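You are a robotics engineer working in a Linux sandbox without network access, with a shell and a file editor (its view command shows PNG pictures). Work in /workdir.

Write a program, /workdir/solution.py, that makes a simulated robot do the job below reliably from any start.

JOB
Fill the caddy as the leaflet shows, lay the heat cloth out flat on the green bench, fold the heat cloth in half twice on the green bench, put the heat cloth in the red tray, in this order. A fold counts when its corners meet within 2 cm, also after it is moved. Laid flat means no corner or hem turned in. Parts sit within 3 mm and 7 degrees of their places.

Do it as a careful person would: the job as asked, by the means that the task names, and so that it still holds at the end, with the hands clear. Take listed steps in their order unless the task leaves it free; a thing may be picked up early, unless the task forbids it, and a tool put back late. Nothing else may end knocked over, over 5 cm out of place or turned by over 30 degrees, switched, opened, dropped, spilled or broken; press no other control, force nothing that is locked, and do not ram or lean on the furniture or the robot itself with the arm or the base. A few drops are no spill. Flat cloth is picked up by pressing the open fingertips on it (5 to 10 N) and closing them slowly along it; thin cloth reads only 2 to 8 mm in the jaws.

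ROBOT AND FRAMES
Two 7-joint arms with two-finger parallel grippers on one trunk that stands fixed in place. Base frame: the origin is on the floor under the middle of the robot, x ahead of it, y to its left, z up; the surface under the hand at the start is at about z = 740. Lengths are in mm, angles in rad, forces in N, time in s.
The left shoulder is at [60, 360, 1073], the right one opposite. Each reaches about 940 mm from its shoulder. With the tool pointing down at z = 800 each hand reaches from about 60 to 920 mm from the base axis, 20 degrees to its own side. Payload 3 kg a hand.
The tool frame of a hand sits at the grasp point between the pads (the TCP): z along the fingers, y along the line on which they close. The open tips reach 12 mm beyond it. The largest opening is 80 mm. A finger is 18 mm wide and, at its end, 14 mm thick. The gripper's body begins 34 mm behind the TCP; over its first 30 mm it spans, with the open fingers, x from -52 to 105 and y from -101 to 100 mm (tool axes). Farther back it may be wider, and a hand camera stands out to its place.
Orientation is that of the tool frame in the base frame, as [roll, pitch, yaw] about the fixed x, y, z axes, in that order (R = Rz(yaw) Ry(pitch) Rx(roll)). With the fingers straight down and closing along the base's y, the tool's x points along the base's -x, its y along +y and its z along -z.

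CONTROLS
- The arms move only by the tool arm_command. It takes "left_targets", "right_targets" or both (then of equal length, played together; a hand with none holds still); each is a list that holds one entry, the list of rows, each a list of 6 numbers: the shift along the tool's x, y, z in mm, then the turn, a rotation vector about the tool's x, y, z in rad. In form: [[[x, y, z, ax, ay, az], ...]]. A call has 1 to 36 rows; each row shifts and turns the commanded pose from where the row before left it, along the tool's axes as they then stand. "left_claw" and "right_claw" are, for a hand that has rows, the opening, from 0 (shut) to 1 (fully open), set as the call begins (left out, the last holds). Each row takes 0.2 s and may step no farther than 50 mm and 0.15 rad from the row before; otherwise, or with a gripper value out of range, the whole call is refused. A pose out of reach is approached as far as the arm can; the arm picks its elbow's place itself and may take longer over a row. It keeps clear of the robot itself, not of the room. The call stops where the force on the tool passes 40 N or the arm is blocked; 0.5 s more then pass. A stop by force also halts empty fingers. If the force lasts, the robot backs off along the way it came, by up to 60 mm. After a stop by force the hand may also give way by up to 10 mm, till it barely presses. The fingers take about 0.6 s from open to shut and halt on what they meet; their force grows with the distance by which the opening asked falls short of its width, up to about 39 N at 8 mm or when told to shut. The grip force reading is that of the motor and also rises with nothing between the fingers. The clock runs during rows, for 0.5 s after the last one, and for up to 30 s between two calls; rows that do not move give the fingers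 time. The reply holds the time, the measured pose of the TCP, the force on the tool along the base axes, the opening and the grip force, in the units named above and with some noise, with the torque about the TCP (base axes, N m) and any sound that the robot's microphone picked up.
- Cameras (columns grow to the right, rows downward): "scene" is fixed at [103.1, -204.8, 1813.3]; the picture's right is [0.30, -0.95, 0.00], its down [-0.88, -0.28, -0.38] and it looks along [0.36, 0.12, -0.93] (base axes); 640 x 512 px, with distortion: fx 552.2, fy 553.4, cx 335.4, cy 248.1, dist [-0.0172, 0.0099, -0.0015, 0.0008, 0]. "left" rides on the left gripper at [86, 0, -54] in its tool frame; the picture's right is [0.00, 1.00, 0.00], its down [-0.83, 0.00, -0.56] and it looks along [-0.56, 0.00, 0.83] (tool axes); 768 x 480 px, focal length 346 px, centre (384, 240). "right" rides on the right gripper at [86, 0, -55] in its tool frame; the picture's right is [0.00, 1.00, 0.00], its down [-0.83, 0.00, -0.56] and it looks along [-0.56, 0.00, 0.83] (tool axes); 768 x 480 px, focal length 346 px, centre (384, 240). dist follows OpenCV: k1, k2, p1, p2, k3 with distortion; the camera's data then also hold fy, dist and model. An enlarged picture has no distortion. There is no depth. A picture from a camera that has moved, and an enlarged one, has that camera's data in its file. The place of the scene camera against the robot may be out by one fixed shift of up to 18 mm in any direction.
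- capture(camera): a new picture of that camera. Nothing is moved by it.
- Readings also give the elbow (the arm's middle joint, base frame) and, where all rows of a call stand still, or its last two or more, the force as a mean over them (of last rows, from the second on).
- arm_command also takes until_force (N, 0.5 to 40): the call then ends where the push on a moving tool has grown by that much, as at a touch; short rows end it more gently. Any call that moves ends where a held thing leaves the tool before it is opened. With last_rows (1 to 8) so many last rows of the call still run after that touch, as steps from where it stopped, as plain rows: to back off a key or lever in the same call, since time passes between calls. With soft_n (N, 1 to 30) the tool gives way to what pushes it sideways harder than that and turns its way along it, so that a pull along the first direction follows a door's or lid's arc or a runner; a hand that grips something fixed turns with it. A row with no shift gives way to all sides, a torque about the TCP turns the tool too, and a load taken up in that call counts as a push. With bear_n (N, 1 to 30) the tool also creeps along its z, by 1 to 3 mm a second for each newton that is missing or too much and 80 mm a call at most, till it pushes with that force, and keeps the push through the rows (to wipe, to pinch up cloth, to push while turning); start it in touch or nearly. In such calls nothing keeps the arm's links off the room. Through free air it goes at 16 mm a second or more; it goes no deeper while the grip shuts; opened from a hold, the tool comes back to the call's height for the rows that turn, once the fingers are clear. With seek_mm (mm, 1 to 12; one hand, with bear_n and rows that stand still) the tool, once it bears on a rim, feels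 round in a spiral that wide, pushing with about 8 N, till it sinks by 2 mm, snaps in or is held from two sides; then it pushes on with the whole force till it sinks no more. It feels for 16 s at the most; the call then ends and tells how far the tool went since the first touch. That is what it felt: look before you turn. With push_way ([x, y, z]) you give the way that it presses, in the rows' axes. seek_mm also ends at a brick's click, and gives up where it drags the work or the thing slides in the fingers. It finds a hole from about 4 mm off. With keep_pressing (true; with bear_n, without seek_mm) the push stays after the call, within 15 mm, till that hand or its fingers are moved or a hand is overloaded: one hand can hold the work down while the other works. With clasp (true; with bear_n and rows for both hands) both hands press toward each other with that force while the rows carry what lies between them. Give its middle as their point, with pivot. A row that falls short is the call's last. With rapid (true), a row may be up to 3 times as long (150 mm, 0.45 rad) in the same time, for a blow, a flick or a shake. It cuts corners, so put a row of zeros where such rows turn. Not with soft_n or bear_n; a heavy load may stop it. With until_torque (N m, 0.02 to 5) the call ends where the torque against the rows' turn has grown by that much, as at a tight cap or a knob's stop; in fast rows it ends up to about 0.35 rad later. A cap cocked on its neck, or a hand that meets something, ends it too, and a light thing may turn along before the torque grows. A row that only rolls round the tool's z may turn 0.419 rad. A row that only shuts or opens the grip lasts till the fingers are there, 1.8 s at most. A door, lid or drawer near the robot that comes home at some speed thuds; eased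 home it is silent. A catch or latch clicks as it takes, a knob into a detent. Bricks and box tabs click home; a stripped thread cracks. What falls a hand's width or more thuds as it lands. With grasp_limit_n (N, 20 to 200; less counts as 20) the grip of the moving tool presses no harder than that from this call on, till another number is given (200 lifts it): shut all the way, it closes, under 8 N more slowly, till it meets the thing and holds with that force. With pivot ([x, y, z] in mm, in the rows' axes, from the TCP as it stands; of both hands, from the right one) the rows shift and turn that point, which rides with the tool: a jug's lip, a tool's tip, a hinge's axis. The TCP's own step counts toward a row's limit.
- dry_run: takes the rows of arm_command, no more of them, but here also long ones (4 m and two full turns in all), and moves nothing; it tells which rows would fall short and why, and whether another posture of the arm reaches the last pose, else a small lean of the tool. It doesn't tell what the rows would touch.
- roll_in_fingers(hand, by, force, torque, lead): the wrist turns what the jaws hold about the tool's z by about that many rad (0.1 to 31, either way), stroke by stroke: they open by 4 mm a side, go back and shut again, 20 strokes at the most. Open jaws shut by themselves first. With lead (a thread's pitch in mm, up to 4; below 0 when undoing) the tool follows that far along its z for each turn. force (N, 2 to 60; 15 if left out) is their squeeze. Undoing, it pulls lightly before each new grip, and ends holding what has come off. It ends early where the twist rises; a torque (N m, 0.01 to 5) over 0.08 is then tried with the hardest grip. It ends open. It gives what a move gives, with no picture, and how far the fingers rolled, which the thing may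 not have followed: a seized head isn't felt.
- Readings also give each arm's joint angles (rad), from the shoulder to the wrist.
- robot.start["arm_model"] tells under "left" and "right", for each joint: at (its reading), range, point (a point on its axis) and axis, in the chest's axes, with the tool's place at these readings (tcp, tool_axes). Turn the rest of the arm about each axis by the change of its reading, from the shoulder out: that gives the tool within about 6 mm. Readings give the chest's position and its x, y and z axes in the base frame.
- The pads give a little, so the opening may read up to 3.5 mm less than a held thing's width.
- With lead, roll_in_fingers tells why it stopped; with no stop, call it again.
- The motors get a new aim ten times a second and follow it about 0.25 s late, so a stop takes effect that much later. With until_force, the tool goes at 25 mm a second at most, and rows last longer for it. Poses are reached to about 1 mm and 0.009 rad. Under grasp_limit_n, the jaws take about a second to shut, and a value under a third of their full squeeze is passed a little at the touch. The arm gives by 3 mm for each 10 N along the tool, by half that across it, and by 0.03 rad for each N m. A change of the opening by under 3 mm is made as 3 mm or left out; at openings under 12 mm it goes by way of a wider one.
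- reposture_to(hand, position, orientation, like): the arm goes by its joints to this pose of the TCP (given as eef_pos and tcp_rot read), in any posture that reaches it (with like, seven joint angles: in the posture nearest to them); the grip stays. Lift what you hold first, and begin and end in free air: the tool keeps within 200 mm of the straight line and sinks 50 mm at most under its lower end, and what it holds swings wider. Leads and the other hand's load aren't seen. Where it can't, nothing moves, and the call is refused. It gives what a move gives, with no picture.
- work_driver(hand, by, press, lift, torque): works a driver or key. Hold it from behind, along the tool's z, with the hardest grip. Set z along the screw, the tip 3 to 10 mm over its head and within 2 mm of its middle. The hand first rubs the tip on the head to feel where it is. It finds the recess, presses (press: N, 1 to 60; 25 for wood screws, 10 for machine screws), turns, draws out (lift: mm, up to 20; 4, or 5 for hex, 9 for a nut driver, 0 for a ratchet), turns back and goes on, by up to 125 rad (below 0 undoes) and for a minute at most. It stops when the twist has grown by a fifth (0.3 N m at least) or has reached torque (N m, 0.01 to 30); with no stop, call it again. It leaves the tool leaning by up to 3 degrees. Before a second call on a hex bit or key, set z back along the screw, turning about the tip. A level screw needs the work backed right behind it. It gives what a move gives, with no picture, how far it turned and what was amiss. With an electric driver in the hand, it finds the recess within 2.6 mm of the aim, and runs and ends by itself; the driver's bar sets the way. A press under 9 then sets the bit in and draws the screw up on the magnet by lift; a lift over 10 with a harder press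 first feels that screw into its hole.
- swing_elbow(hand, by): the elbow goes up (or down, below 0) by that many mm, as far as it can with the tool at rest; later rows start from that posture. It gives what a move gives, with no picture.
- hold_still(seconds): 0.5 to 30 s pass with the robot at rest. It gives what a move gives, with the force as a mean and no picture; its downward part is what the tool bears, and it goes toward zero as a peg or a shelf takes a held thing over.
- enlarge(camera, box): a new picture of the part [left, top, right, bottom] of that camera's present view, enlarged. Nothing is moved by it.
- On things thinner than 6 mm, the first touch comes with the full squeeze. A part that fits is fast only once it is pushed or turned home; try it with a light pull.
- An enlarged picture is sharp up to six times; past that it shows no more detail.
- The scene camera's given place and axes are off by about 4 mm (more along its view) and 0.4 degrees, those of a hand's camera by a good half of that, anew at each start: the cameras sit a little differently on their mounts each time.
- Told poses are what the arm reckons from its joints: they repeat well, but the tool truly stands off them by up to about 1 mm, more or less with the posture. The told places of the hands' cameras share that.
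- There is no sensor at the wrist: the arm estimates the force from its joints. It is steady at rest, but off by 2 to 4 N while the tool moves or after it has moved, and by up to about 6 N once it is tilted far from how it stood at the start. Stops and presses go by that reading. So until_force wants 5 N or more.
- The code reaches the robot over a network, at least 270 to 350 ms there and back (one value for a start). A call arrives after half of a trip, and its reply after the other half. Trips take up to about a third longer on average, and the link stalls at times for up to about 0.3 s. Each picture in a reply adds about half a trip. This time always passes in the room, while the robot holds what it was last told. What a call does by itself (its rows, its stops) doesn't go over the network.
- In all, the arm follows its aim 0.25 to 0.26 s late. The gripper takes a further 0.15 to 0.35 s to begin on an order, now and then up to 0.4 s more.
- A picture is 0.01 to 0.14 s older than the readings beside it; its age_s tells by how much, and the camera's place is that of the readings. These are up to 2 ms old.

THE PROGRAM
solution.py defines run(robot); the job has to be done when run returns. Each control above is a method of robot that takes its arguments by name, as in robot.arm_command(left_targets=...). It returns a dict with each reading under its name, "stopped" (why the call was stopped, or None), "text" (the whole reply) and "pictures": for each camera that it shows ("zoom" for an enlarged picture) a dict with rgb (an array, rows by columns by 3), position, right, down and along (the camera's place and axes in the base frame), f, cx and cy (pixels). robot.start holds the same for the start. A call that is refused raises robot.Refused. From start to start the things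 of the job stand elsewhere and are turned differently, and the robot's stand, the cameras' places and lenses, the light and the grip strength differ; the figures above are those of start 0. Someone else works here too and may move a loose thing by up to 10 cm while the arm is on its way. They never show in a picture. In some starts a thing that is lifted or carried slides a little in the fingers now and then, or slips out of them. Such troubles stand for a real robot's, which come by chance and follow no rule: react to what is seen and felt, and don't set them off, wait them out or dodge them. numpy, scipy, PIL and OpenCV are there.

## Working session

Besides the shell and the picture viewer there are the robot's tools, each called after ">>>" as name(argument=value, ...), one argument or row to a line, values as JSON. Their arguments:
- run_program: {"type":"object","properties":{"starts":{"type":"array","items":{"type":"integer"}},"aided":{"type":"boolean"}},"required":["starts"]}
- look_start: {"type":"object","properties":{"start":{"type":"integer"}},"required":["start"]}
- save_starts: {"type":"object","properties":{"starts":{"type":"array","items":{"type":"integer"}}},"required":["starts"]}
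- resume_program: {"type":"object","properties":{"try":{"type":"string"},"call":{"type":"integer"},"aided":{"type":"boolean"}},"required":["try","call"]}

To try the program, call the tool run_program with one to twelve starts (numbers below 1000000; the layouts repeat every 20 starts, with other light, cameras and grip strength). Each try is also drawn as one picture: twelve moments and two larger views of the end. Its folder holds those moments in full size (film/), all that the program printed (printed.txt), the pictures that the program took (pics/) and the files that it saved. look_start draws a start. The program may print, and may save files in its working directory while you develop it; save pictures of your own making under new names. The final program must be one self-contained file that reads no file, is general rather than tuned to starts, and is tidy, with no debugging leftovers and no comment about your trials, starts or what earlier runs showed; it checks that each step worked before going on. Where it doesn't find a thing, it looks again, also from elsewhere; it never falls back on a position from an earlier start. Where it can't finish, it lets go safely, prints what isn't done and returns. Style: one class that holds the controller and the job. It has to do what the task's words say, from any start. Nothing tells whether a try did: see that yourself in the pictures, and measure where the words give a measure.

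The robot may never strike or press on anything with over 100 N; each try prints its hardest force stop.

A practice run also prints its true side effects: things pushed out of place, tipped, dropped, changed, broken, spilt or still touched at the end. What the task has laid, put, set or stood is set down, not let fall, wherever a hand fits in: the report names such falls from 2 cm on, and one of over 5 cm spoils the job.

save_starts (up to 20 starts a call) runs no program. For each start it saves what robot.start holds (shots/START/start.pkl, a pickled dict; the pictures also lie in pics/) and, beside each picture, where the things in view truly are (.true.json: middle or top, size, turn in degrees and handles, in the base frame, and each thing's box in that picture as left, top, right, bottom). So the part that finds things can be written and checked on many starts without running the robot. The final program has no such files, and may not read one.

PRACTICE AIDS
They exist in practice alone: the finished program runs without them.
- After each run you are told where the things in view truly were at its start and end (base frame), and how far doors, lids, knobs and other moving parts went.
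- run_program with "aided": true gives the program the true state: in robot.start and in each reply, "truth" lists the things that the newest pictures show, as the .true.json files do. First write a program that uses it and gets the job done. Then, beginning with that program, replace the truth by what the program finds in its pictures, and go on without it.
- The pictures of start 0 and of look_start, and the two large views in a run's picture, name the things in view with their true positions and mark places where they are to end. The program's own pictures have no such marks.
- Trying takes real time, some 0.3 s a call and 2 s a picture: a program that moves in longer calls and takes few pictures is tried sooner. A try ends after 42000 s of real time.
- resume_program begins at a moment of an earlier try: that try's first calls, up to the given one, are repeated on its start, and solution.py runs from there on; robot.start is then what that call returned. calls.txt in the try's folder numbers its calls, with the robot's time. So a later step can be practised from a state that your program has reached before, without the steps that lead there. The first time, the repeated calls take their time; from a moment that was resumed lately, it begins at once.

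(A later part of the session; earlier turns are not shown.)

View /workdir/v/m.png

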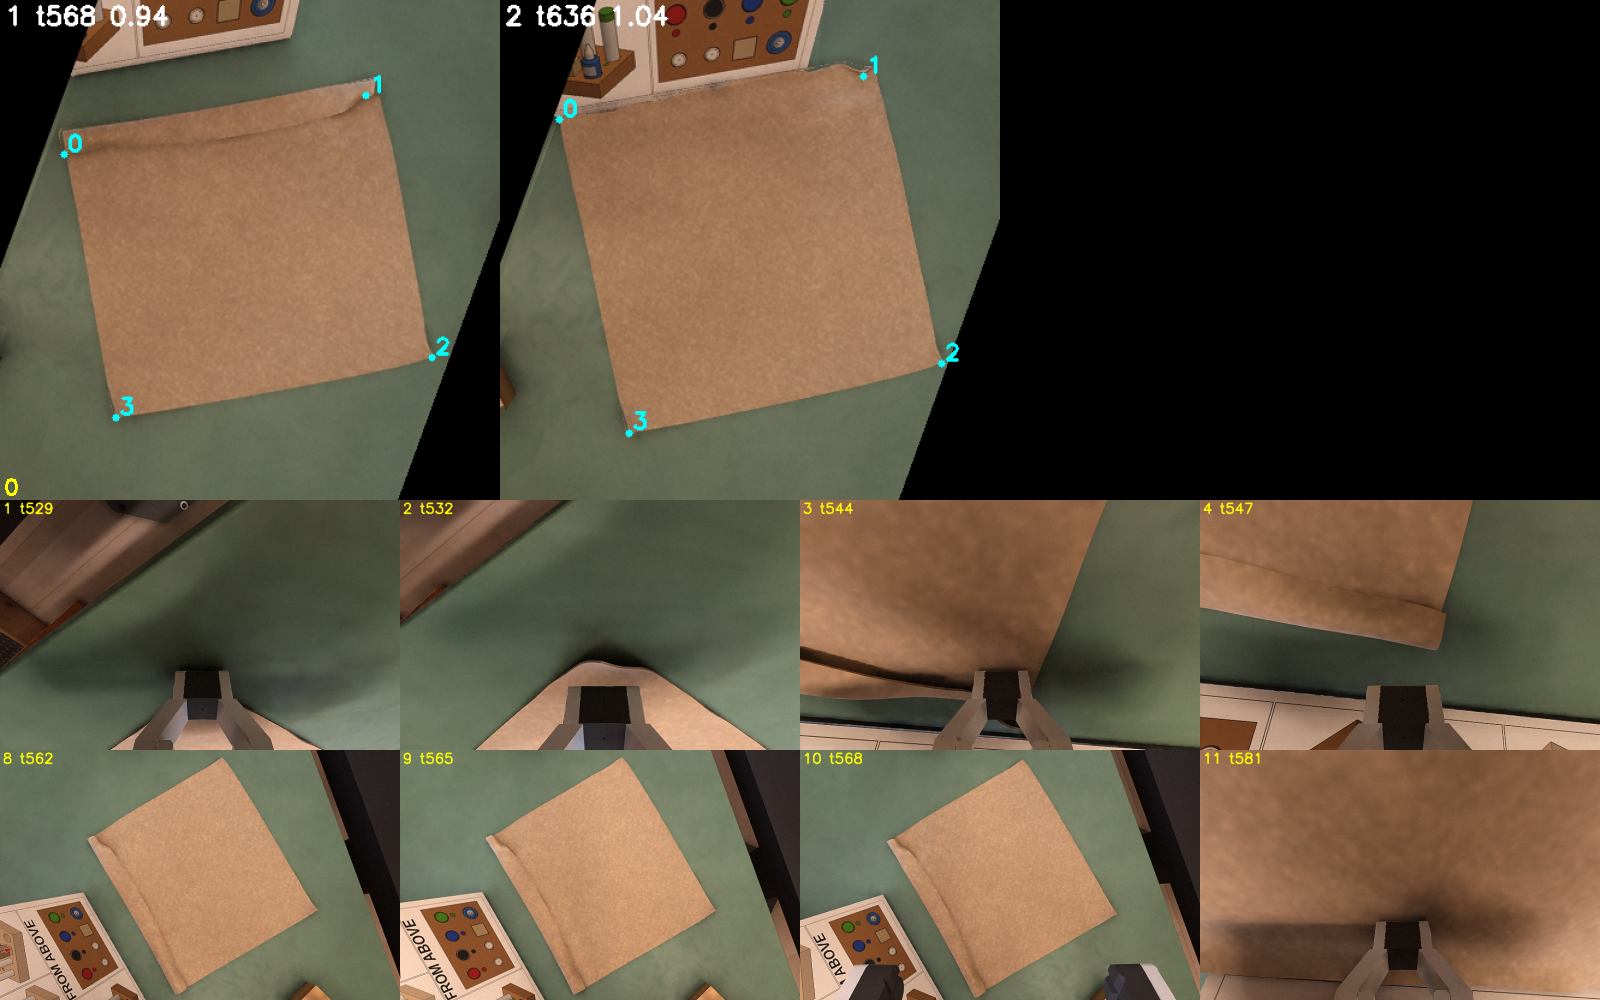

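```bash
cd /workdir && wc -l src/*.py dev/*.py && cat src/10_vision.py
```

```text
   501 src/10_vision.py
   159 src/20_hand.py
   109 src/30_cloth_vision.py
   135 src/35_cloth_plans.py
   160 src/40_control.py
   298 src/50_caddy.py
   219 src/60_cloth.py
    13 dev/S.py
    23 dev/V.py
    19 dev/data.py
     8 dev/ed.py
    77 dev/hooks.py
    23 dev/lay.py
   109 dev/lib.py
    18 dev/mont.py
    14 dev/pstat.py
    12 dev/run_caddy.py
    20 dev/run_drop.py
    17 dev/run_hang.py
     7 dev/run_look.py
    12 dev/run_resume.py
    17 dev/run_rub.py
     8 dev/run_spread.py
    16 dev/run_sweep.py
    19 dev/tlay.py
    18 dev/tlying.py
    20 dev/tparts.py
    25 dev/tplan.py
     8 dev/truth.py
    33 dev/tsurvey.py
    17 dev/tv.py
     2 dev/two.py
  2136 total
"""Fill the stringer caddy, spread the heat cloth, fold it twice and put it in the red tray.

Lengths are in mm and angles in degrees, in the robot's base frame, unless said otherwise.
"""
from contextlib import suppress
from itertools import combinations, product
from types import SimpleNamespace as Record

import cv2
import numpy as np
from scipy.ndimage import binary_fill_holes, map_coordinates, minimum_filter1d
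from scipy.optimize import least_squares
from scipy.spatial import KDTree
from scipy.spatial.transform import Rotation

BENCH = 740.0
UP = np.array([0.0, 0.0, 1.0])

# The caddy in its own frame: x along the rows, y toward the row of tubes.
CADDY_HALF = (85.0, 55.0)
CADDY_TOP = BENCH + 34
HOLE_FLOOR = BENCH + 8
TUBE_HOLES = [(-63.0, 28.0), (-21.0, 28.0), (21.0, 28.0), (63.0, 28.0)]
DOTS = [(x, 7.0) for x, _ in TUBE_HOLES]
CANDLE_HOLES = [(-60.0, -28.0), (-20.0, -28.0)]
BLOCK_HOLE = (19.0, -28.0)
GLUE_HOLE = (60.0, -28.0)
HOLE_RADII = [11.9] * 4 + [9.7, 9.7, 14.0, 14.9]
TUBE_COLOURS = ('red', 'black', 'blue', 'green')

# Per kind of part: the band of heights that shows its colour, and the heights to grip it at.
TUBE = Record(radius=11.1, height=114.0, band=(101.5, 113.2), grips=(90, 100, 108), square=False)
PARTS = {
    **{colour: TUBE for colour in TUBE_COLOURS},
    'candle': Record(radius=9.0, height=85.0, band=(0.0, 74.8), grips=(58, 65, 72), square=False),
    'block': Record(radius=12.8, height=50.0, band=(0.3, 49.6), grips=(43, 46, 50), square=True),
    'glue': Record(radius=13.8, height=88.0, band=(0.0, 62.0), grips=(57, 61, 65), square=False),
}

# Ranges of log(red/green), log(blue/green) and log(green), each relative to the bench's own.
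COLOURS = {
    'red': ((0.7, 9), (-0.17, 0.5), (-9, 9)),
    'black': ((0.02, 0.4), (0.05, 0.48), (-9, -0.15)),
    'blue': ((-0.5, 0.15), (0.48, 9), (-9, 9)),
    'green': ((-9, 0.02), (-9, -0.27), (-9, 9)),
    'candle': ((0.06, 0.36), (0.01, 0.38), (-0.6, 9)),
    'block': ((0.14, 0.45), (-0.25, 0.2), (-0.85, 9)),
    'glue': ((-9, -0.05), (0.38, 9), (-9, 9)),
    'wood': ((0.35, 0.75), (-0.42, -0.07), (-0.4, 9)),
    'paper': ((0.12, 0.38), (0.0, 0.28), (-0.45, 9)),
    'cloth': ((0.14, 0.62), (-0.35, 0.3), (-9, 9)),
    'bench': ((-0.22, 0.1), (-0.15, 0.27), (-9, 9)),
}


# ---------------------------------------------------------------- geometry

def heading(angle):
    """Level unit vector(s) at the given angle from the x axis."""
    a = np.radians(angle)
    return np.stack([np.cos(a), np.sin(a)], -1)


def bearing(vector):
    return np.degrees(np.arctan2(vector[1], vector[0]))


def wrap(angle, period=360):
    return (angle + period / 2) % period - period / 2


def norm(vector):
    return np.linalg.norm(vector, axis=-1)


def unit(vector):
    return vector / np.maximum(norm(vector), 1e-9)[..., None]


def across(vector):
    """The level vector turned a quarter turn to the left."""
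    return np.stack([-vector[..., 1], vector[..., 0]], -1)


def turned(points, angle):
    points = np.asarray(points, float)
    cos, sin = heading(angle)
    return points * cos + across(points) * sin


def placed(points, pose):
    """Points of a thing's own frame in the base frame, for its pose (x, y, angle)."""
    return turned(points, pose[2]) + np.asarray(pose[:2])


def at(points, height):
    points = np.asarray(points, float)[..., :2]
    return np.concatenate([points, np.broadcast_to(height, points.shape[:-1])[..., None]], -1)


def ring(radius, count=32, square=False):
    """Points on a circle or on a square (radius: a half side or two), and their outward normals."""
    if not square:
        normals = heading(np.arange(count) * 360 / count)
        return normals * radius, normals
    normals = np.repeat(heading(np.arange(4) * 90), count // 4, 0)
    along = np.tile(np.linspace(-0.85, 0.85, count // 4), 4)[:, None]
    return (normals + across(normals) * along) * radius, normals


def box(pose, low, high):
    """The corners of a rectangle that is given in a pose's own frame."""
    return placed([low, (high[0], low[1]), high, (low[0], high[1])], pose)


def gap(corners, points):
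    """How far points lie outside a convex polygon, by its sides; negative inside."""
    normals = unit(across(np.roll(corners, -1, 0) - corners))
    normals *= np.sign(((corners - corners.mean(0)) * normals).sum(1))[:, None]
    return (points[..., :2] @ normals.T - (corners * normals).sum(1)).max(-1)


def grid(low, high, step):
    xs, ys = np.arange(low[0], high[0], step), np.arange(low[1], high[1], step)
    return np.stack(np.meshgrid(xs, ys, indexing='ij'), -1).astype(float)


# ---------------------------------------------------------------- pictures

def tints(rgb):
    """Per pixel: log(red/green), log(blue/green) and log(green)."""
    log = np.log(cv2.GaussianBlur(rgb, (0, 0), 0.8) + 6)
    return np.dstack([log[..., 0] - log[..., 1], log[..., 2] - log[..., 1], log[..., 1]])


def make_view(picture, tool, opening):
    """A picture with its camera, and a mask of the pixels that the hand's own fingers leave free."""
    rgb = picture['rgb'].astype(np.float32)
    axes = np.stack([picture['right'], picture['down'], picture['along']], 1).astype(float)
    view = Record(rgb=rgb, tints=tints(rgb), told=(np.array(picture['position'], float), axes),
                  focal=picture['f'], centre=np.array([picture['cx'], picture['cy']]) - 0.5,
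                  free=np.ones(rgb.shape[:2], np.float32), cast=None, maps={})
    mount(view, np.zeros(6))
    section = [(-3, 15), (17, 15), (17, -7), (29, -23), (29, -40), (8, -40), (-3, -7)]
    for side in (-1, 1):
        finger = [(x, side * (opening / 2 + y), z) for x in (-13, 13) for y, z in section]
        hide(view, tool[0] + tool[1].apply(finger))
    return view


def hide(view, points):
    """Leave the part of a picture that a convex thing covers out of all measuring."""
    if ((points - view.position) @ view.axes[:, 2]).min() > 5:
        cv2.fillConvexPoly(view.free, cv2.convexHull(project(view, points).astype(np.int32)), 0)


def mount(view, error):
    """Set the camera's place from the told one and its mounting error (shift in mm, turn in rad)."""
    position, axes = view.told
    view.position = position + axes @ error[:3]
    view.axes = axes @ Rotation.from_rotvec(error[3:]).as_matrix()


def project(view, points):
    local = (points - view.position) @ view.axes
    return view.centre + view.focal * local[..., :2] / np.maximum(local[..., 2:], 1.0)


def unproject(view, pixels, height):
    """Where the rays through the pixels meet the level plane at that height."""
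    rays = at((pixels - view.centre) / view.focal, 1.0) @ view.axes.T
    reach = (height - view.position[2]) / np.minimum(rays[..., 2], -1e-3)
    return view.position[:2] + rays[..., :2] * reach[..., None]


def sample(view, image, points):
    """The image's values at points of the room; zero outside the picture."""
    pixels = project(view, points).astype(np.float32).reshape(-1, 2)
    padded = np.concatenate([pixels, np.zeros((-len(pixels) % 1024, 2), np.float32)])
    values = cv2.remap(image, padded.reshape(-1, 1024, 2), None, cv2.INTER_LINEAR)
    return values.reshape(len(padded), -1)[:len(pixels)].reshape(points.shape[:-1] + image.shape[2:])


def colour_cast(views):
    """The tints of the bench, which fills most of the work area, where it mirrors the sky least."""
    area = at(grid((380, -250), (700, 500), 6), BENCH)
    seen = np.concatenate([sample(v, v.tints, area)[sample(v, v.free, area) > 0.99] for v in views])
    rough = np.median(seen[seen[:, 0] < np.percentile(seen[:, 0], 40)], 0)
    seen = seen[(np.abs(seen - rough) < (0.15, 0.3, 9)).all(1)]
    return np.median(seen[seen[:, 1] < np.percentile(seen[:, 1], 30)], 0)


def coloured(view, name):
    """Per pixel, from 0 to 1, how well it has the named colour."""
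    if name not in view.maps:
        low, high = np.array(COLOURS[name]).T
        relative = view.tints - view.cast
        inside = np.minimum(relative - low, high - relative) / (0.06, 0.06, 0.2) + 0.5
        glare = (view.rgb[..., :2].min(-1) > 249) * (name in ('block', 'candle', 'cloth', 'paper'))
        view.maps[name] = np.clip(inside.min(-1), glare, 1).astype(np.float32)
    return view.maps[name]


def blend(views, name, points):
    """The mean match with a colour at the points over the views, and how many views see them."""
    seen = [sample(v, v.free, points) for v in views]
    total = sum(sample(v, coloured(v, name), points) * s for v, s in zip(views, seen))
    return total / np.maximum(sum(seen), 0.5), sum(seen)


def grown(mask, radius):
    """A mask grown by a radius in cells, or shrunk where that is negative."""
    if radius < 0:
        return ~grown(~mask, -radius)
    return cv2.distanceTransform(np.uint8(~mask), cv2.DIST_L2, cv2.DIST_MASK_PRECISE) <= radius


def opened(mask, radius):
    return grown(grown(mask, -radius), radius)


def largest(mask):
    """The largest connected part of a mask."""
    count, labels, stats, _ = cv2.connectedComponentsWithStats(np.uint8(mask))
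    return labels == 1 + stats[1:, cv2.CC_STAT_AREA].argmax() if count > 1 else mask


def match_pattern(cells, maps, pattern, angles):
    """The pose at which a level pattern best fits maps of the cells, and that fit from 0 to 1.

    For points of its own frame, the pattern gives one set of weights, for or against, for each map.
    """
    step = cells[1, 0, 0] - cells[0, 0, 0]
    count = int(230 / step)
    patch = grid((-count, -count), (count + 1, count + 1), 1) * step
    best = (None, -1.0)
    for angle in angles:
        scores = 1
        for values, weights in zip(maps, pattern(turned(patch, -angle))):
            kernel = (weights / np.abs(weights).sum()).astype(np.float32)
            scores *= 0.5 + cv2.filter2D(np.float32(values - 0.5), -1, kernel, borderType=cv2.BORDER_CONSTANT)
        if scores.max() > best[1]:
            best = (np.append(cells.reshape(-1, 2)[scores.argmax()], angle), float(scores.max()))
    return best


def match_colour(views, name, heights, weights, cells, angles, bench):
    """The pose on the bench at which a level pattern of weights best fits a colour seen at all heights."""
    blends = [blend(views, name, at(cells, height)) for height in heights]
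    colour = np.min([np.where(seen > 0.5, match, 0.5) for match, seen in blends], 0) * (gap(bench, cells) < -10)
    return match_pattern(cells, [colour], lambda points: [weights(points)], angles)[0]


def find_edges(view, points, normals, reach, darker=False):
    """Along each level normal, the offset of the strongest edge within reach, and its strength."""
    pixel = np.median(norm(points - view.position)) / view.focal
    step = max(pixel / 2, reach / 24)
    offsets = np.arange(-int(reach / step) - 3, int(reach / step) + 4) * step
    line = points[:, None] + at(normals, 0.0)[:, None] * offsets[:, None]
    colours = cv2.GaussianBlur(sample(view, view.rgb, line), (0, 1), 1.5)
    change = (colours[:, 4:] - colours[:, :-4]) / (colours.mean((1, 2))[:, None, None] + 20)
    strength = norm(change) + (0 if darker else 2 * norm(change - change.mean(-1, keepdims=True)))
    if darker:
        strength *= change.sum(-1) < 0
    rows, peak = np.arange(len(points)), 1 + strength[:, 1:-1].argmax(1)
    before, top, after = (strength[rows, peak + i] for i in (-1, 0, 1))
    shift = np.clip((after - before) / (2 * (2 * top - before - after) + 1e-9), -1, 1)
    usable = (sample(view, view.free, line).min(1) > 0.99) & (top >= np.maximum(before, after))
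    return offsets[peak + 2] + shift * step, top * usable


def fit_outline(views, outline, pose, reaches, darker=False):
    """Move a pose till outline(view, pose) lies on edges. Also gives the seen share that does."""
    pose = np.array(pose, float)
    for reach in reaches:
        rows, offsets, weights = [], [], []
        for view in views:
            points, normals = outline(view, pose)
            offset, strength = find_edges(view, points, normals, reach, darker)
            lever = np.radians((across(points[:, :2] - pose[:2]) * normals).sum(1))
            rows.append(np.column_stack([normals, lever]))
            offsets.append(offset)
            weights.append(np.clip(strength / 0.15 - 0.3, 0, 1))
        rows, offsets, weights = map(np.concatenate, (rows, offsets, weights))
        change = np.zeros(3)
        for width in np.geomspace(reach, reach / 6, 6):
            robust = weights / (1 + ((offsets - rows @ change) / width) ** 2) ** 2
            change = np.linalg.solve((rows.T * robust) @ rows + 1e-3 * np.eye(3), (rows.T * robust) @ offsets)
        pose += change
    seen = sum(sample(view, view.free, outline(view, pose)[0]).sum() for view in views)
    on_edge = (weights > 0.3) & (np.abs(offsets - rows @ change) < reach / 2)
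    return pose, float(on_edge.sum() / max(seen, len(on_edge) / 4))


# ---------------------------------------------------------------- the caddy and the parts

def caddy_outline(_, pose):
    """The edges of the caddy's top face, with normals that point away from the bare wood."""
    rings = [ring(np.array(CADDY_HALF), 64, square=True)]
    centres = TUBE_HOLES + CANDLE_HOLES + [BLOCK_HOLE, GLUE_HOLE] + DOTS
    for centre, radius in zip(centres, HOLE_RADII + [4.5] * 4):
        points, normals = ring(radius, 24 if radius > 5 else 12, square=centre == BLOCK_HOLE)
        rings.append((points + centre, -normals))
    points, normals = (np.concatenate(each) for each in zip(*rings))
    return at(placed(points, pose), CADDY_TOP), turned(normals, pose[2])


def caddy_weights(points):
    outside = (np.abs(points) - CADDY_HALF).max(-1)
    weights = 1.0 * (outside < 0) - 1.0 * ((outside >= 0) & (outside < 12))
    for centre, radius in zip(TUBE_HOLES + CANDLE_HOLES + [BLOCK_HOLE, GLUE_HOLE], HOLE_RADII):
        weights[norm(points - centre) < radius] = -2
    return weights


def find_caddy(views, bench, low, high):
    """The caddy's pose within an area, and the share of its edges that is seen there."""
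    rough = match_colour(views, 'wood', [CADDY_TOP], caddy_weights, grid(low, high, 3), range(0, 360, 6), bench)
    fits = [fit_outline(views, caddy_outline, rough + (0, 0, turn), (7, 5, 3, 2), True) for turn in (0, 180)]
    return max(fits, key=lambda fit: fit[1])


def calibrate(views, pose):
    """The camera's mounting error and the caddy's pose from close views of the caddy, or None."""
    def misfit(values):
        points, normals = caddy_outline(None, values[6:9])
        points = points[:, :2] + values[9] * normals  # blur makes the bright wood look a little wider
        errors = [values[:6] / (1, 1, 2, 0.0017, 0.0017, 0.0017)]  # the mount is never far out
        for view, (pixels, good) in zip(views, edges):
            mount(view, values[:6])
            errors.append(((unproject(view, pixels, CADDY_TOP) - points) * normals).sum(1)[good])
        return np.concatenate(errors)

    values = np.r_[np.zeros(6), pose, 0]
    for reach, limit in ((4.0, 4.0), (2.0, 1.5), (2.0, 0.8)):
        edges = []
        for view in views:
            mount(view, values[:6])
            points, normals = caddy_outline(view, fit_outline([view], caddy_outline, pose, (8, 5, 3, 2), True)[0])
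            offset, strength = find_edges(view, points, normals, reach, True)
            good = (strength > 0.1) & (np.abs(offset) < limit)
            edges.append((project(view, points + at(normals, 0.0) * offset[:, None]), good))
        values = least_squares(misfit, values, x_scale=[1] * 3 + [0.003] * 3 + [1] * 4).x
    sound = np.mean([good for _, good in edges]) > 0.6 and np.median(np.abs(misfit(values))) < 0.3
    return (values[:6], values[6:9]) if sound else None


def dot_colours(views, pose):
    """The colour of the dot beside each tube hole."""
    points = at(placed(DOTS, pose), CADDY_TOP)
    red, blue, green = (blend(views, name, points)[0] for name in ('red', 'blue', 'green'))
    names = ['black'] * 4
    for name, match in (('red', red), ('blue', blue), ('green', green)):
        names[int(match.argmax())] = name
    return names


def part_outline(view, part, places, angle=0.0, foot=BENCH):
    """The outline of the coloured band of upright parts as a view sees it: points and normals."""
    places = np.asarray(places, float)[..., None, :]
    points, normals = (turned(each, angle) for each in ring(part.radius, 24, part.square))
    away = unit(places - view.position[:2])
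    low, high = foot + np.array(part.band)
    heights = np.where((normals * (places + points - view.position[:2])).sum(-1) > 0, high, low)
    rims = at(places + points, heights)
    normals = np.broadcast_to(normals, rims.shape[:-1] + (2,))
    if part.square or high - low < 20:
        return rims, normals
    sides = np.concatenate([across(away)] * 4 + [-across(away)] * 4, -2)
    flanks = at(places + sides * part.radius, np.tile(np.linspace(low, high, 6)[1:5], 2))
    return np.concatenate([rims, flanks], -2), np.concatenate([normals, sides], -2)


def part_scores(views, name, places, angle=0.0, foot=BENCH):
    """For each place, from about 0 to 1, how well the views agree that the part stands there."""
    total = count = 0
    for view in views:
        points, normals = part_outline(view, PARTS[name], places, angle, foot)
        margin = np.clip(2.5 * norm(points[0, 0] - view.position) / view.focal, 1.5, 3.5)
        inner, outer = (points + at(normals, 0.0) * offset for offset in (-margin, margin))
        seen = sample(view, view.free, outer) * sample(view, view.free, inner)
        step = norm((sample(view, view.tints, inner) - sample(view, view.tints, outer)) / (0.12, 0.12, 0.45))
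        inside, outside = (sample(view, coloured(view, name), each) for each in (inner, outer))
        if name == 'glue':  # its nozzle and label are white
            inside = np.maximum(inside, 0.6 * sample(view, coloured(view, 'candle'), inner))
        total = total + inside * (1 - 0.5 * outside) * np.minimum(step, 1) * seen
        count = count + seen
    support = total / np.maximum(count, min(len(views), 2) * 0.8)
    weakest = support[..., :24].reshape(-1, 4, 6).mean(-1).min(-1)
    return 0.6 * support.mean(-1) + 0.4 * weakest


def find_parts(views, name, places, count=1, apart=22, foot=BENCH):
    """The likeliest of the places for an upright part, as (pose, score), best first."""
    part = PARTS[name]
    for share, probes in ((0.1, 2), (0.35, 6)):
        rim = at(places[:, None] + ring(part.radius - 3.5, probes)[0], foot + part.band[1])
        places = places[blend(views, name, rim)[0].mean(-1) > share] if len(places) else places
    if not len(places):
        return []
    angles = np.arange(0, 90, 10) if part.square else [0]
    scores = np.array([part_scores(views, name, places, angle, foot) for angle in angles])
    if name in ('block', 'candle') and apart > part.radius:  # folds of the cloth can look like these
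        around = at(places[:, None] + ring(part.radius + 14, 12)[0], foot + part.band[1])
        scores *= 1 - 0.7 * blend(views, 'cloth', around)[0].mean(-1)
    found = []
    for _ in range(count):
        turn, index = np.unravel_index(scores.argmax(), scores.shape)
        found.append((np.append(places[index], angles[turn]), float(scores[turn, index])))
        scores[:, norm(places - places[index]) < apart] = 0
    return found


def fit_part(view, name, pose, foot=BENCH):
    """The exact pose of a part near a rough one, and from 0 to 1 how sure that is."""
    def outline(seen_from, trial):
        return part_outline(seen_from, PARTS[name], trial[:2], trial[2], foot)

    found = find_parts([view], name, grid(pose[:2] - 9, pose[:2] + 9.5, 1).reshape(-1, 2), 3, 4, foot)
    fits = [fit_outline([view], outline, rough, (3, 2, 1.2)) for rough in [pose] + [each for each, _ in found]]
    return max(((fit, 0.6 * share + 0.4 * part_scores([view], name, fit[None, :2], fit[2], foot)[0])
                for fit, share in fits), key=lambda fit: fit[1])


def top_shows(views, name, pose, foot):
    """From 0 to 1, how well the top of an upright part has its colour."""
    rim = placed(ring(PARTS[name].radius - 4, 8)[0], pose)
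    return blend(views, name, at(rim, foot + PARTS[name].band[1]))[0].mean()


def find_lying(views, name, cells, allowed=True):
    """The pose of the middle of a part that lies on the bench, and how well it fits there."""
    part = PARTS[name]
    half = np.array([part.band[1] / 2, part.radius])
    points = at(cells, BENCH + part.radius)
    colour, seen = blend(views, name, points)
    mean = sum(sample(v, v.tints - v.cast, points) * sample(v, v.free, points)[..., None] for v in views)
    levels = np.uint8(np.clip(128 + mean / np.maximum(seen, 0.5)[..., None] * (100, 100, 30), 0, 255))
    around = cv2.medianBlur(levels, 2 * int(45 / (cells[1, 0, 0] - cells[0, 0, 0])) + 1)
    stands_out = np.clip(norm(levels - np.float32(around)) / 10 - 0.6, 0, 1)

    def pattern(local):
        outside = (np.abs(local) - half).max(-1)
        band = (outside < -1) & (local[..., 0] > part.band[0] - half[0])
        return 1.0 * (outside < -1), -1.0 * ((outside > 2) & (outside < 9)), 1.0 * band

    def outline(_, pose):
        rim, normals = ring(half, 48, square=True)
        return at(placed(rim, pose), BENCH + part.radius), turned(normals, pose[2])

    pose, score = match_pattern(cells, [stands_out, stands_out, colour * allowed], pattern, range(0, 360, 6))
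    return fit_outline(views, outline, pose, (4, 3, 2))[0], score


def top_forward(view, name, pose):
    """The pose of a lying part, turned so that it points from its foot to its cap, wick or nozzle."""
    part = PARTS[name]

    def top_likeness(trial):
        patch = grid((-24, -15), (14, 15.1), 0.5) + (part.band[1] / 2, 0)
        colours = sample(view, np.log(view.rgb + 10), at(placed(patch, trial), BENCH + part.radius))
        if part is TUBE:  # the cap ends in a step of colour
            profile = colours[:, 14:47].mean(1)
            return norm(profile[20:38] - profile[14:32]).max()
        profile, side = colours[53:61].mean(0), 7 if name == 'candle' else 22
        return max(min(norm(profile[i] - profile[i - side]), norm(profile[i] - profile[i + side]))
                   for i in range(26, 35))

    return max((pose, pose + (0, 0, 180)), key=top_likeness)


def find_leaflet(views, bench):
    """The middle of the leaflet's front foot, with the direction in which it leans back."""
    def weights(points):
        depth, side = points[..., 0], np.abs(points[..., 1])
        foot, before = (depth > 0) & (depth < 12), (depth < 0) & (depth > -14)
        return 1.0 * (foot & (side < 205)) - (before & (side < 225)) - 2 * (foot & (side > 215))
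    cells = grid((450, -450), (1000, 800), 4)
    return match_colour(views, 'paper', [BENCH + 3], weights, cells, range(-40, 41, 2), bench)


def find_tray(views, bench):
    def weights(points):
        outside = np.abs(points).max(-1) - 115
        return 1.0 * ((outside < 0) & (outside > -30)) - ((outside >= 0) & (outside < 20))
    cells = grid((200, -750), (900, 100), 3)
    return match_colour(views, 'red', [BENCH + 2, BENCH + 30], weights, cells, range(-44, 46, 2), bench)


def find_bench(views):
    """The corners of the part of the green bench that the views show."""
    cells = grid((150, -800), (1150, 800), 5)
    green = opened(blend(views, 'bench', at(cells, BENCH))[0] > 0.6, 4)
    top = cells[green & largest(grown(green, 6))].astype(np.float32)
    return cv2.boxPoints(cv2.minAreaRect(top)).astype(float)


def heap(views, cells):
    """The cells that the cloth covers: its colour, over more room than any part takes."""
    step = cells[1, 0, 0] - cells[0, 0, 0]
    return grown(opened(blend(views, 'cloth', at(cells, BENCH + 10))[0] > 0.5, 24 / step), 12 / step)
```

```bash
cd /workdir && cat src/20_hand.py src/30_cloth_vision.py
```

```text
# ---------------------------------------------------------------- the hand and its ways
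# A tool pose is (x, y, z, yaw, pitch, roll). With all angles zero the fingers point down, close
# along y, and the camera is on the robot's side. Pitch leans the wrist away from the camera.

DOWN = Rotation.from_euler('y', 180, degrees=True)
SHOULDERS = {'left': np.array([60.0, 360.0, 1073.0]), 'right': np.array([60.0, -360.0, 1073.0])}
WRIST_REACH = (292.0, 768.0)
PARKED = {'left': np.array([400.0, 330, 1080, -40, 0, 0]), 'right': np.array([400.0, -480, 1080, 20, 0, 0])}
LEAFLET_TOP = BENCH + 265
CARRY = HOLE_FLOOR + TUBE.height + 28  # height at which the foot of a part clears all others


def orientation(poses):
    return Rotation.from_euler('ZYX', np.asarray(poses, float)[..., 3:], degrees=True) * DOWN


def tool_pose(place, height, yaw=0.0, pitch=0.0, roll=0.0):
    return np.array([place[0], place[1], height, yaw, pitch, roll], float)


def raised(poses, height):
    poses = np.array(poses, float)
    poses[..., 2] = height
    return poses


def pose_with(point, place, pose):
    """The pose, shifted so that a point of the tool's frame comes to a place."""
    return np.r_[place - orientation(pose).apply(point), pose[3:]]


def rows_between(poses):
    """The rows of a command that leads through the poses."""
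    turns = orientation(poses)
    back = turns[:-1].inv()
    return np.hstack([back.apply(np.diff(poses[:, :3], axis=0)), (back * turns[1:]).as_rotvec()]).tolist()


def wrist_offset(hand, poses):
    """From the shoulder to the wrist."""
    return poses[..., :3] - 210 * orientation(poses).apply(UP) - SHOULDERS[hand]


def strain(hand, poses):
    """How far poses go beyond the arm's easy range, in mm of reach or degrees of twist."""
    offset = wrist_offset(hand, poses)
    twist = (poses[..., 3] - bearing(offset.T)) * (1 if hand == 'left' else -1)
    return np.max([WRIST_REACH[0] - norm(offset), norm(offset) - WRIST_REACH[1], -200 - twist, twist - 110], 0)


def within_reach(hand, poses):
    """The poses, shifted toward or away from the shoulder as far as the arm needs it."""
    offset = wrist_offset(hand, poses)
    low, high = (np.sqrt(np.maximum(limit ** 2 - offset[:, 2] ** 2, 0)) for limit in WRIST_REACH)
    level = norm(offset[:, :2])
    poses = poses.copy()
    poses[:, :2] += unit(offset[:, :2]) * (np.clip(level, low, high) - level)[:, None]
    return poses


def clearance(poses, opening, points, closing=False):
    """For each pose, how near the hand comes to any of the points; negative where it covers one."""
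    half, inner = opening / 2, -1e3 if closing else opening / 2
    boxes = np.array([  # spans along the tool's x, sideways from its middle, and behind the TCP
        (-9, 9, inner, half + 14, -12, 6), (-9, 9, inner, half + 17, 6, 12), (-9, 9, inner, half + 21, 12, 17),
        (-10, 10, inner, half + 26, 17, 35), (-21, 21, -1e3, 101, 34, 100), (-27, 27, -1e3, 101, 55, 100),
        (-52, 0, -1e3, 17, 44, 100), (0, 80, -1e3, 17, 69, 100), (75, 106, -1e3, 16, 49, 100),
        (-58, 58, -1e3, 58, 100, 280)], np.float32)
    poses = np.atleast_2d(poses)
    nearest = np.full(len(poses), 60.0)
    for index, (pose, axes) in enumerate(zip(poses, orientation(poses).as_matrix())):
        local = ((points - pose[:3]) @ axes * (1, 1, -1)).astype(np.float32)
        local[:, 1] = np.abs(local[:, 1])
        local = local[(np.abs(local[:, :2]).max(1) < 150) & (local[:, 2] > -50), None]
        if len(local):
            outside = np.maximum(boxes[:, ::2] - local, local - boxes[:, 1::2])
            nearest[index] = (norm(np.maximum(outside, 0)) + np.minimum(outside.max(-1), 0)).min()
    return nearest


def part_points(name, pose, foot=BENCH):
    """Points on the surface of an upright part."""
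    part = PARTS[name]
    rim = placed(ring(part.radius, 16, part.square)[0], pose)
    top = part.height if name in TUBE_COLOURS else part.band[1]
    layers = [at(rim, foot + height) for height in np.arange(top, 20, -9)]
    return np.vstack(layers + [at([pose] * 3, foot + np.linspace(top, part.height, 3))])


def caddy_points(pose):
    return at(placed(grid((-85, -55), (86, 56), 10).reshape(-1, 2), pose), CADDY_TOP)


def leaflet_points(pose):
    points = grid((0, -216), (193, 217), 12).reshape(-1, 2)
    heights = np.interp(points[:, 0], (0, 136, 160, 193), (BENCH + 15, LEAFLET_TOP, LEAFLET_TOP, BENCH + 15))
    return at(placed(points, pose), heights)


def tray_points(pose):
    return at(placed(ring(115, 80, square=True)[0], pose), BENCH + 30)


def grip_options(name, pose, height, pitch, shift, opening, points):
    """The tool poses within reach that hold a standing part, with the room that each leaves."""
    yaws = pose[2] + np.arange(-450, 451, 90 if PARTS[name].square else 5)
    poses = np.column_stack([at(pose[:2] + heading(yaws) * shift, height), yaws, 0 * yaws + pitch, 0 * yaws])
    strains = np.maximum(strain('left', poses), strain('left', poses + (0, 0, 70, 0, 0, 0)))
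    poses, strains = poses[strains < 0], strains[strains < 0]
    room = clearance(poses, opening, points[norm(points[:, :2] - pose[:2]) < 230]) if len(poses) else strains
    return poses, room, 0.02 * np.maximum(strains + 30, 0)


def plan_transfers(name, start, goal, floor, points):
    """Ways to take a part from one pose to another, best first.

    The hand keeps its lean, so that the part stays upright. A deep grip holds best; where neighbours
    leave no room for it, it is higher or off centre, or ends a little above the floor of the hole.
    """
    part = PARTS[name]
    shifts, drops = ((0, -4, 4), (0, 6, 12, 16) if floor > BENCH else (0,)) if part.square else ((0,), (0,))
    plans = []
    for grip, pitch, shift, drop in product(part.grips, range(-30, 31, 10), shifts, drops):
        base = 0.15 * (grip - part.grips[0]) + max(0.04 * pitch, -0.08 * pitch) + 0.2 * abs(shift) + 0.13 * drop
        if len(plans) >= 8 and base > sorted(plan.cost for plan in plans)[7]:
            continue
        picks, pick_room, pick_cost = grip_options(name, start, BENCH + grip, pitch, shift,
                                                   2 * part.radius + 14, points)
        places, room, cost = grip_options(name, goal, floor + drop + grip, pitch, shift, 2 * part.radius + 3, points)
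        pick_cost = pick_cost + 0.06 * np.maximum(12 - pick_room, 0) ** 2 + 1e3 * (pick_room < 2)
        cost = cost + 0.25 * np.maximum(3 - room, 0) ** 2 + 1e3 * (room < -4)
        costs = base + pick_cost[:, None] + cost + 0.003 * np.abs(picks[:, 3:4] - places[:, 3])
        if costs.size and costs.min() < 1e3:
            pick, place = np.unravel_index(costs.argmin(), costs.shape)
            plans.append(Record(pick=picks[pick], place=places[place], shift=shift, drop=drop, cost=costs.min(),
                                room=(pick_room[pick], room[place]), carry=CARRY + grip))
    return sorted(plans, key=lambda plan: plan.cost)[:8]


def plan_rightings(name, pose, points):
    """Ways to grip a part that lies, best first, each with the pitch at which the hand sets it down.

    A hand that leans far enough can stand the part up. Otherwise it only takes it to a better place.
    """
    part = PARTS[name]
    middle, plans = part.band[1] / 2, []
    for turn, pitch, share in product(range(-540, 541, 180), (-27, -14, 0, 15, 30, 48), (0.45, 0.6, 0.75)):
        place = placed((2 * middle * share - middle, 0), pose)
        pick = tool_pose(place, BENCH + 17 - 2 * (pitch == 0), pose[2] + turn, pitch)
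        upright = pitch == (-27 if turn % 360 else 48)
        room = clearance(pick, 2 * part.radius + 16, points)[0] if strain('left', pick) < 0 else -1
        if room > 2:
            foot = at(placed((-middle, 0), pose), BENCH + part.radius) if upright else at(place, BENCH)
            plans.append(Record(pick=pick, foot=foot, upright=upright,
                                pitch=pitch + upright * (90 if turn % 360 else -90),
                                cost=abs(share - 0.6) * 10 - min(room, 12) - 8 * upright))
    return sorted(plans, key=lambda plan: plan.cost)[:8]


# ---------------------------------------------------------------- seeing the cloth

CLOTH = 330.0
CLOTH_TOP = BENCH + 1.5


def height_map(views, cells):
    """The height of the surface over each cell, from where the grain of the views agrees best."""
    def smooth(image, width):
        return cv2.GaussianBlur(image, (0, 0), width)

    grains = []
    for view in views:
        grey = np.log(view.rgb.mean(-1) + 10)
        grain = smooth(grey, 0.8) - smooth(grey, 3.0)
        grains.append(np.dstack([grain / np.sqrt(smooth(grain ** 2, 3.0) + 1e-5), view.free]))
    levels = np.r_[np.arange(-3, 15, 1.0), np.arange(15, 70, 2.0)]
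    agreement = []
    for level in levels:
        seen = [sample(view, grain, at(cells, BENCH + level)) for view, grain in zip(views, grains)]
        pairs = [(one[..., 1] * other[..., 1], one[..., 0] * other[..., 0]) for one, other in combinations(seen, 2)]
        agreement.append(smooth(sum(free * match for free, match in pairs), 3.0)
                         / np.maximum(smooth(sum(free for free, _ in pairs), 3.0), 0.5))
    return np.float32(levels[np.argmax(agreement, 0)]), np.max(agreement, 0)


def outline_of(mask, cells, spacing=2.0):
    """The border of a mask as evenly spaced points, counterclockwise."""
    border = max(cv2.findContours(np.uint8(mask), cv2.RETR_EXTERNAL, cv2.CHAIN_APPROX_NONE)[0], key=len)[:, 0]
    points = cells[border[:, 1], border[:, 0]]
    points = sum(np.roll(points, shift, 0) * weight for shift, weight in ((-1, 0.25), (0, 0.5), (1, 0.25)))
    if cv2.contourArea(np.float32(points), oriented=True) < 0:
        points = points[::-1]
    lengths = np.r_[0, np.cumsum(norm(np.diff(points, axis=0)))]
    return np.column_stack([np.interp(np.arange(0, lengths[-1], spacing), lengths, axis) for axis in points.T])


def find_cloth(views, cells, allowed):
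    """The cloth as the views show it: its mask, heights, outline and share of its full area. Or None."""
    step = cells[1, 0, 0] - cells[0, 0, 0]
    colour, _ = blend(views, 'cloth', at(cells, CLOTH_TOP))
    mask = largest(opened(binary_fill_holes((colour > 0.6) & allowed), 2 / step))
    if mask.sum() * step ** 2 < 0.05 * CLOTH ** 2:
        return None
    heights = cv2.medianBlur(height_map(views, cells)[0], 5)
    return Record(cells=cells, mask=mask, heights=heights, outline=outline_of(mask, cells),
                  centre=cells[mask].mean(0), share=mask.sum() * step ** 2 / CLOTH ** 2)


def value_at(cloth, values, points):
    """The values of a map of the cloth's cells at points."""
    indices = (points - cloth.cells[0, 0]) / (cloth.cells[1, 0, 0] - cloth.cells[0, 0, 0])
    return map_coordinates(np.float32(values), np.moveaxis(indices, -1, 0), order=1)


def height_near(cloth, place, radius, percentile=70):
    near = cloth.mask & (norm(cloth.cells - place) < radius)
    return float(np.percentile(cloth.heights[near], percentile)) if near.any() else 0.0


def meeting(first, second):
    """Where two lines meet, each given by a point and a direction."""
    normal = across(second[1])
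    slope = first[1] @ normal
    return first[0] + first[1] * ((second[0] - first[0]) @ normal) / (slope if abs(slope) > 1e-6 else 1e-6)


def find_tips(cloth):
    """The tips of the cloth's outline, each with its two hems and how much it looks like a true corner."""
    outline = cloth.outline
    back, ahead = (np.roll(outline, shift, 0) - outline for shift in (11, -11))
    angles = (bearing(back.T) - bearing(ahead.T)) % 360
    tips = []
    for index in np.flatnonzero((angles == minimum_filter1d(angles, 21, mode='wrap')) & (angles < 150)):
        arms = [outline[(index + way * np.arange(4, 19)) % len(outline)] for way in (1, -1)]
        lines = [(arm.mean(0), unit(arm[-5:].mean(0) - arm[:5].mean(0))) for arm in arms]
        bend = max(np.ptp((arm - point) @ across(way)) for arm, (point, way) in zip(arms, lines))
        blunt = norm(meeting(*lines) - outline[index])
        inward = heading(bearing(ahead[index]) + angles[index] / 2)
        height = height_near(cloth, outline[index] + inward * 14, 14)
        likeness = (np.interp(angles[index], (30, 75, 103, 125, 150), (0.7, 1, 1, 0.4, 0.2))
                    * np.interp(height, (4, 10, 25), (1, 0.6, 0.35)) * np.interp(bend, (2, 8), (1, 0.6))
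                    * np.interp(blunt, (3, 9), (1, 0.6)))
        tips.append(Record(place=meeting(*lines) if blunt < 4 else outline[index], hems=[way for _, way in lines],
                           inward=inward, angle=angles[index], height=height, bend=bend, blunt=blunt,
                           likeness=likeness))
    return tips


def fit_quadrangle(outline):
    """The four-sided shape that an outline follows: its corners, counterclockwise, and how far the
    outline falls short of each corner and of each side."""
    corners = cv2.boxPoints(cv2.minAreaRect(np.float32(outline))).astype(float)
    if cv2.contourArea(np.float32(corners), oriented=True) < 0:
        corners = corners[::-1]
    for reach in (25, 8, 4):
        lines, dents = [], []
        for start, end in zip(corners, np.roll(corners, -1, 0)):
            way, length = unit(end - start), norm(end - start)
            along, inside = (outline - start) @ way, (outline - start) @ across(way)
            side = (along > 20) & (along < length - 20) & (inside < 70)
            near = side & (np.abs(inside) < reach)
            slope, offset = np.polyfit(along[near], inside[near], 1) if near.sum() > 20 else (0, 0)
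            lines.append((start + across(way) * offset, unit(way + across(way) * slope)))
            dents.append(inside[side].max(initial=0))
        corners = np.array([meeting(lines[index - 1], lines[index]) for index in range(4)])
    return corners, np.array([norm(outline - corner).min() for corner in corners]), np.array(dents)
```

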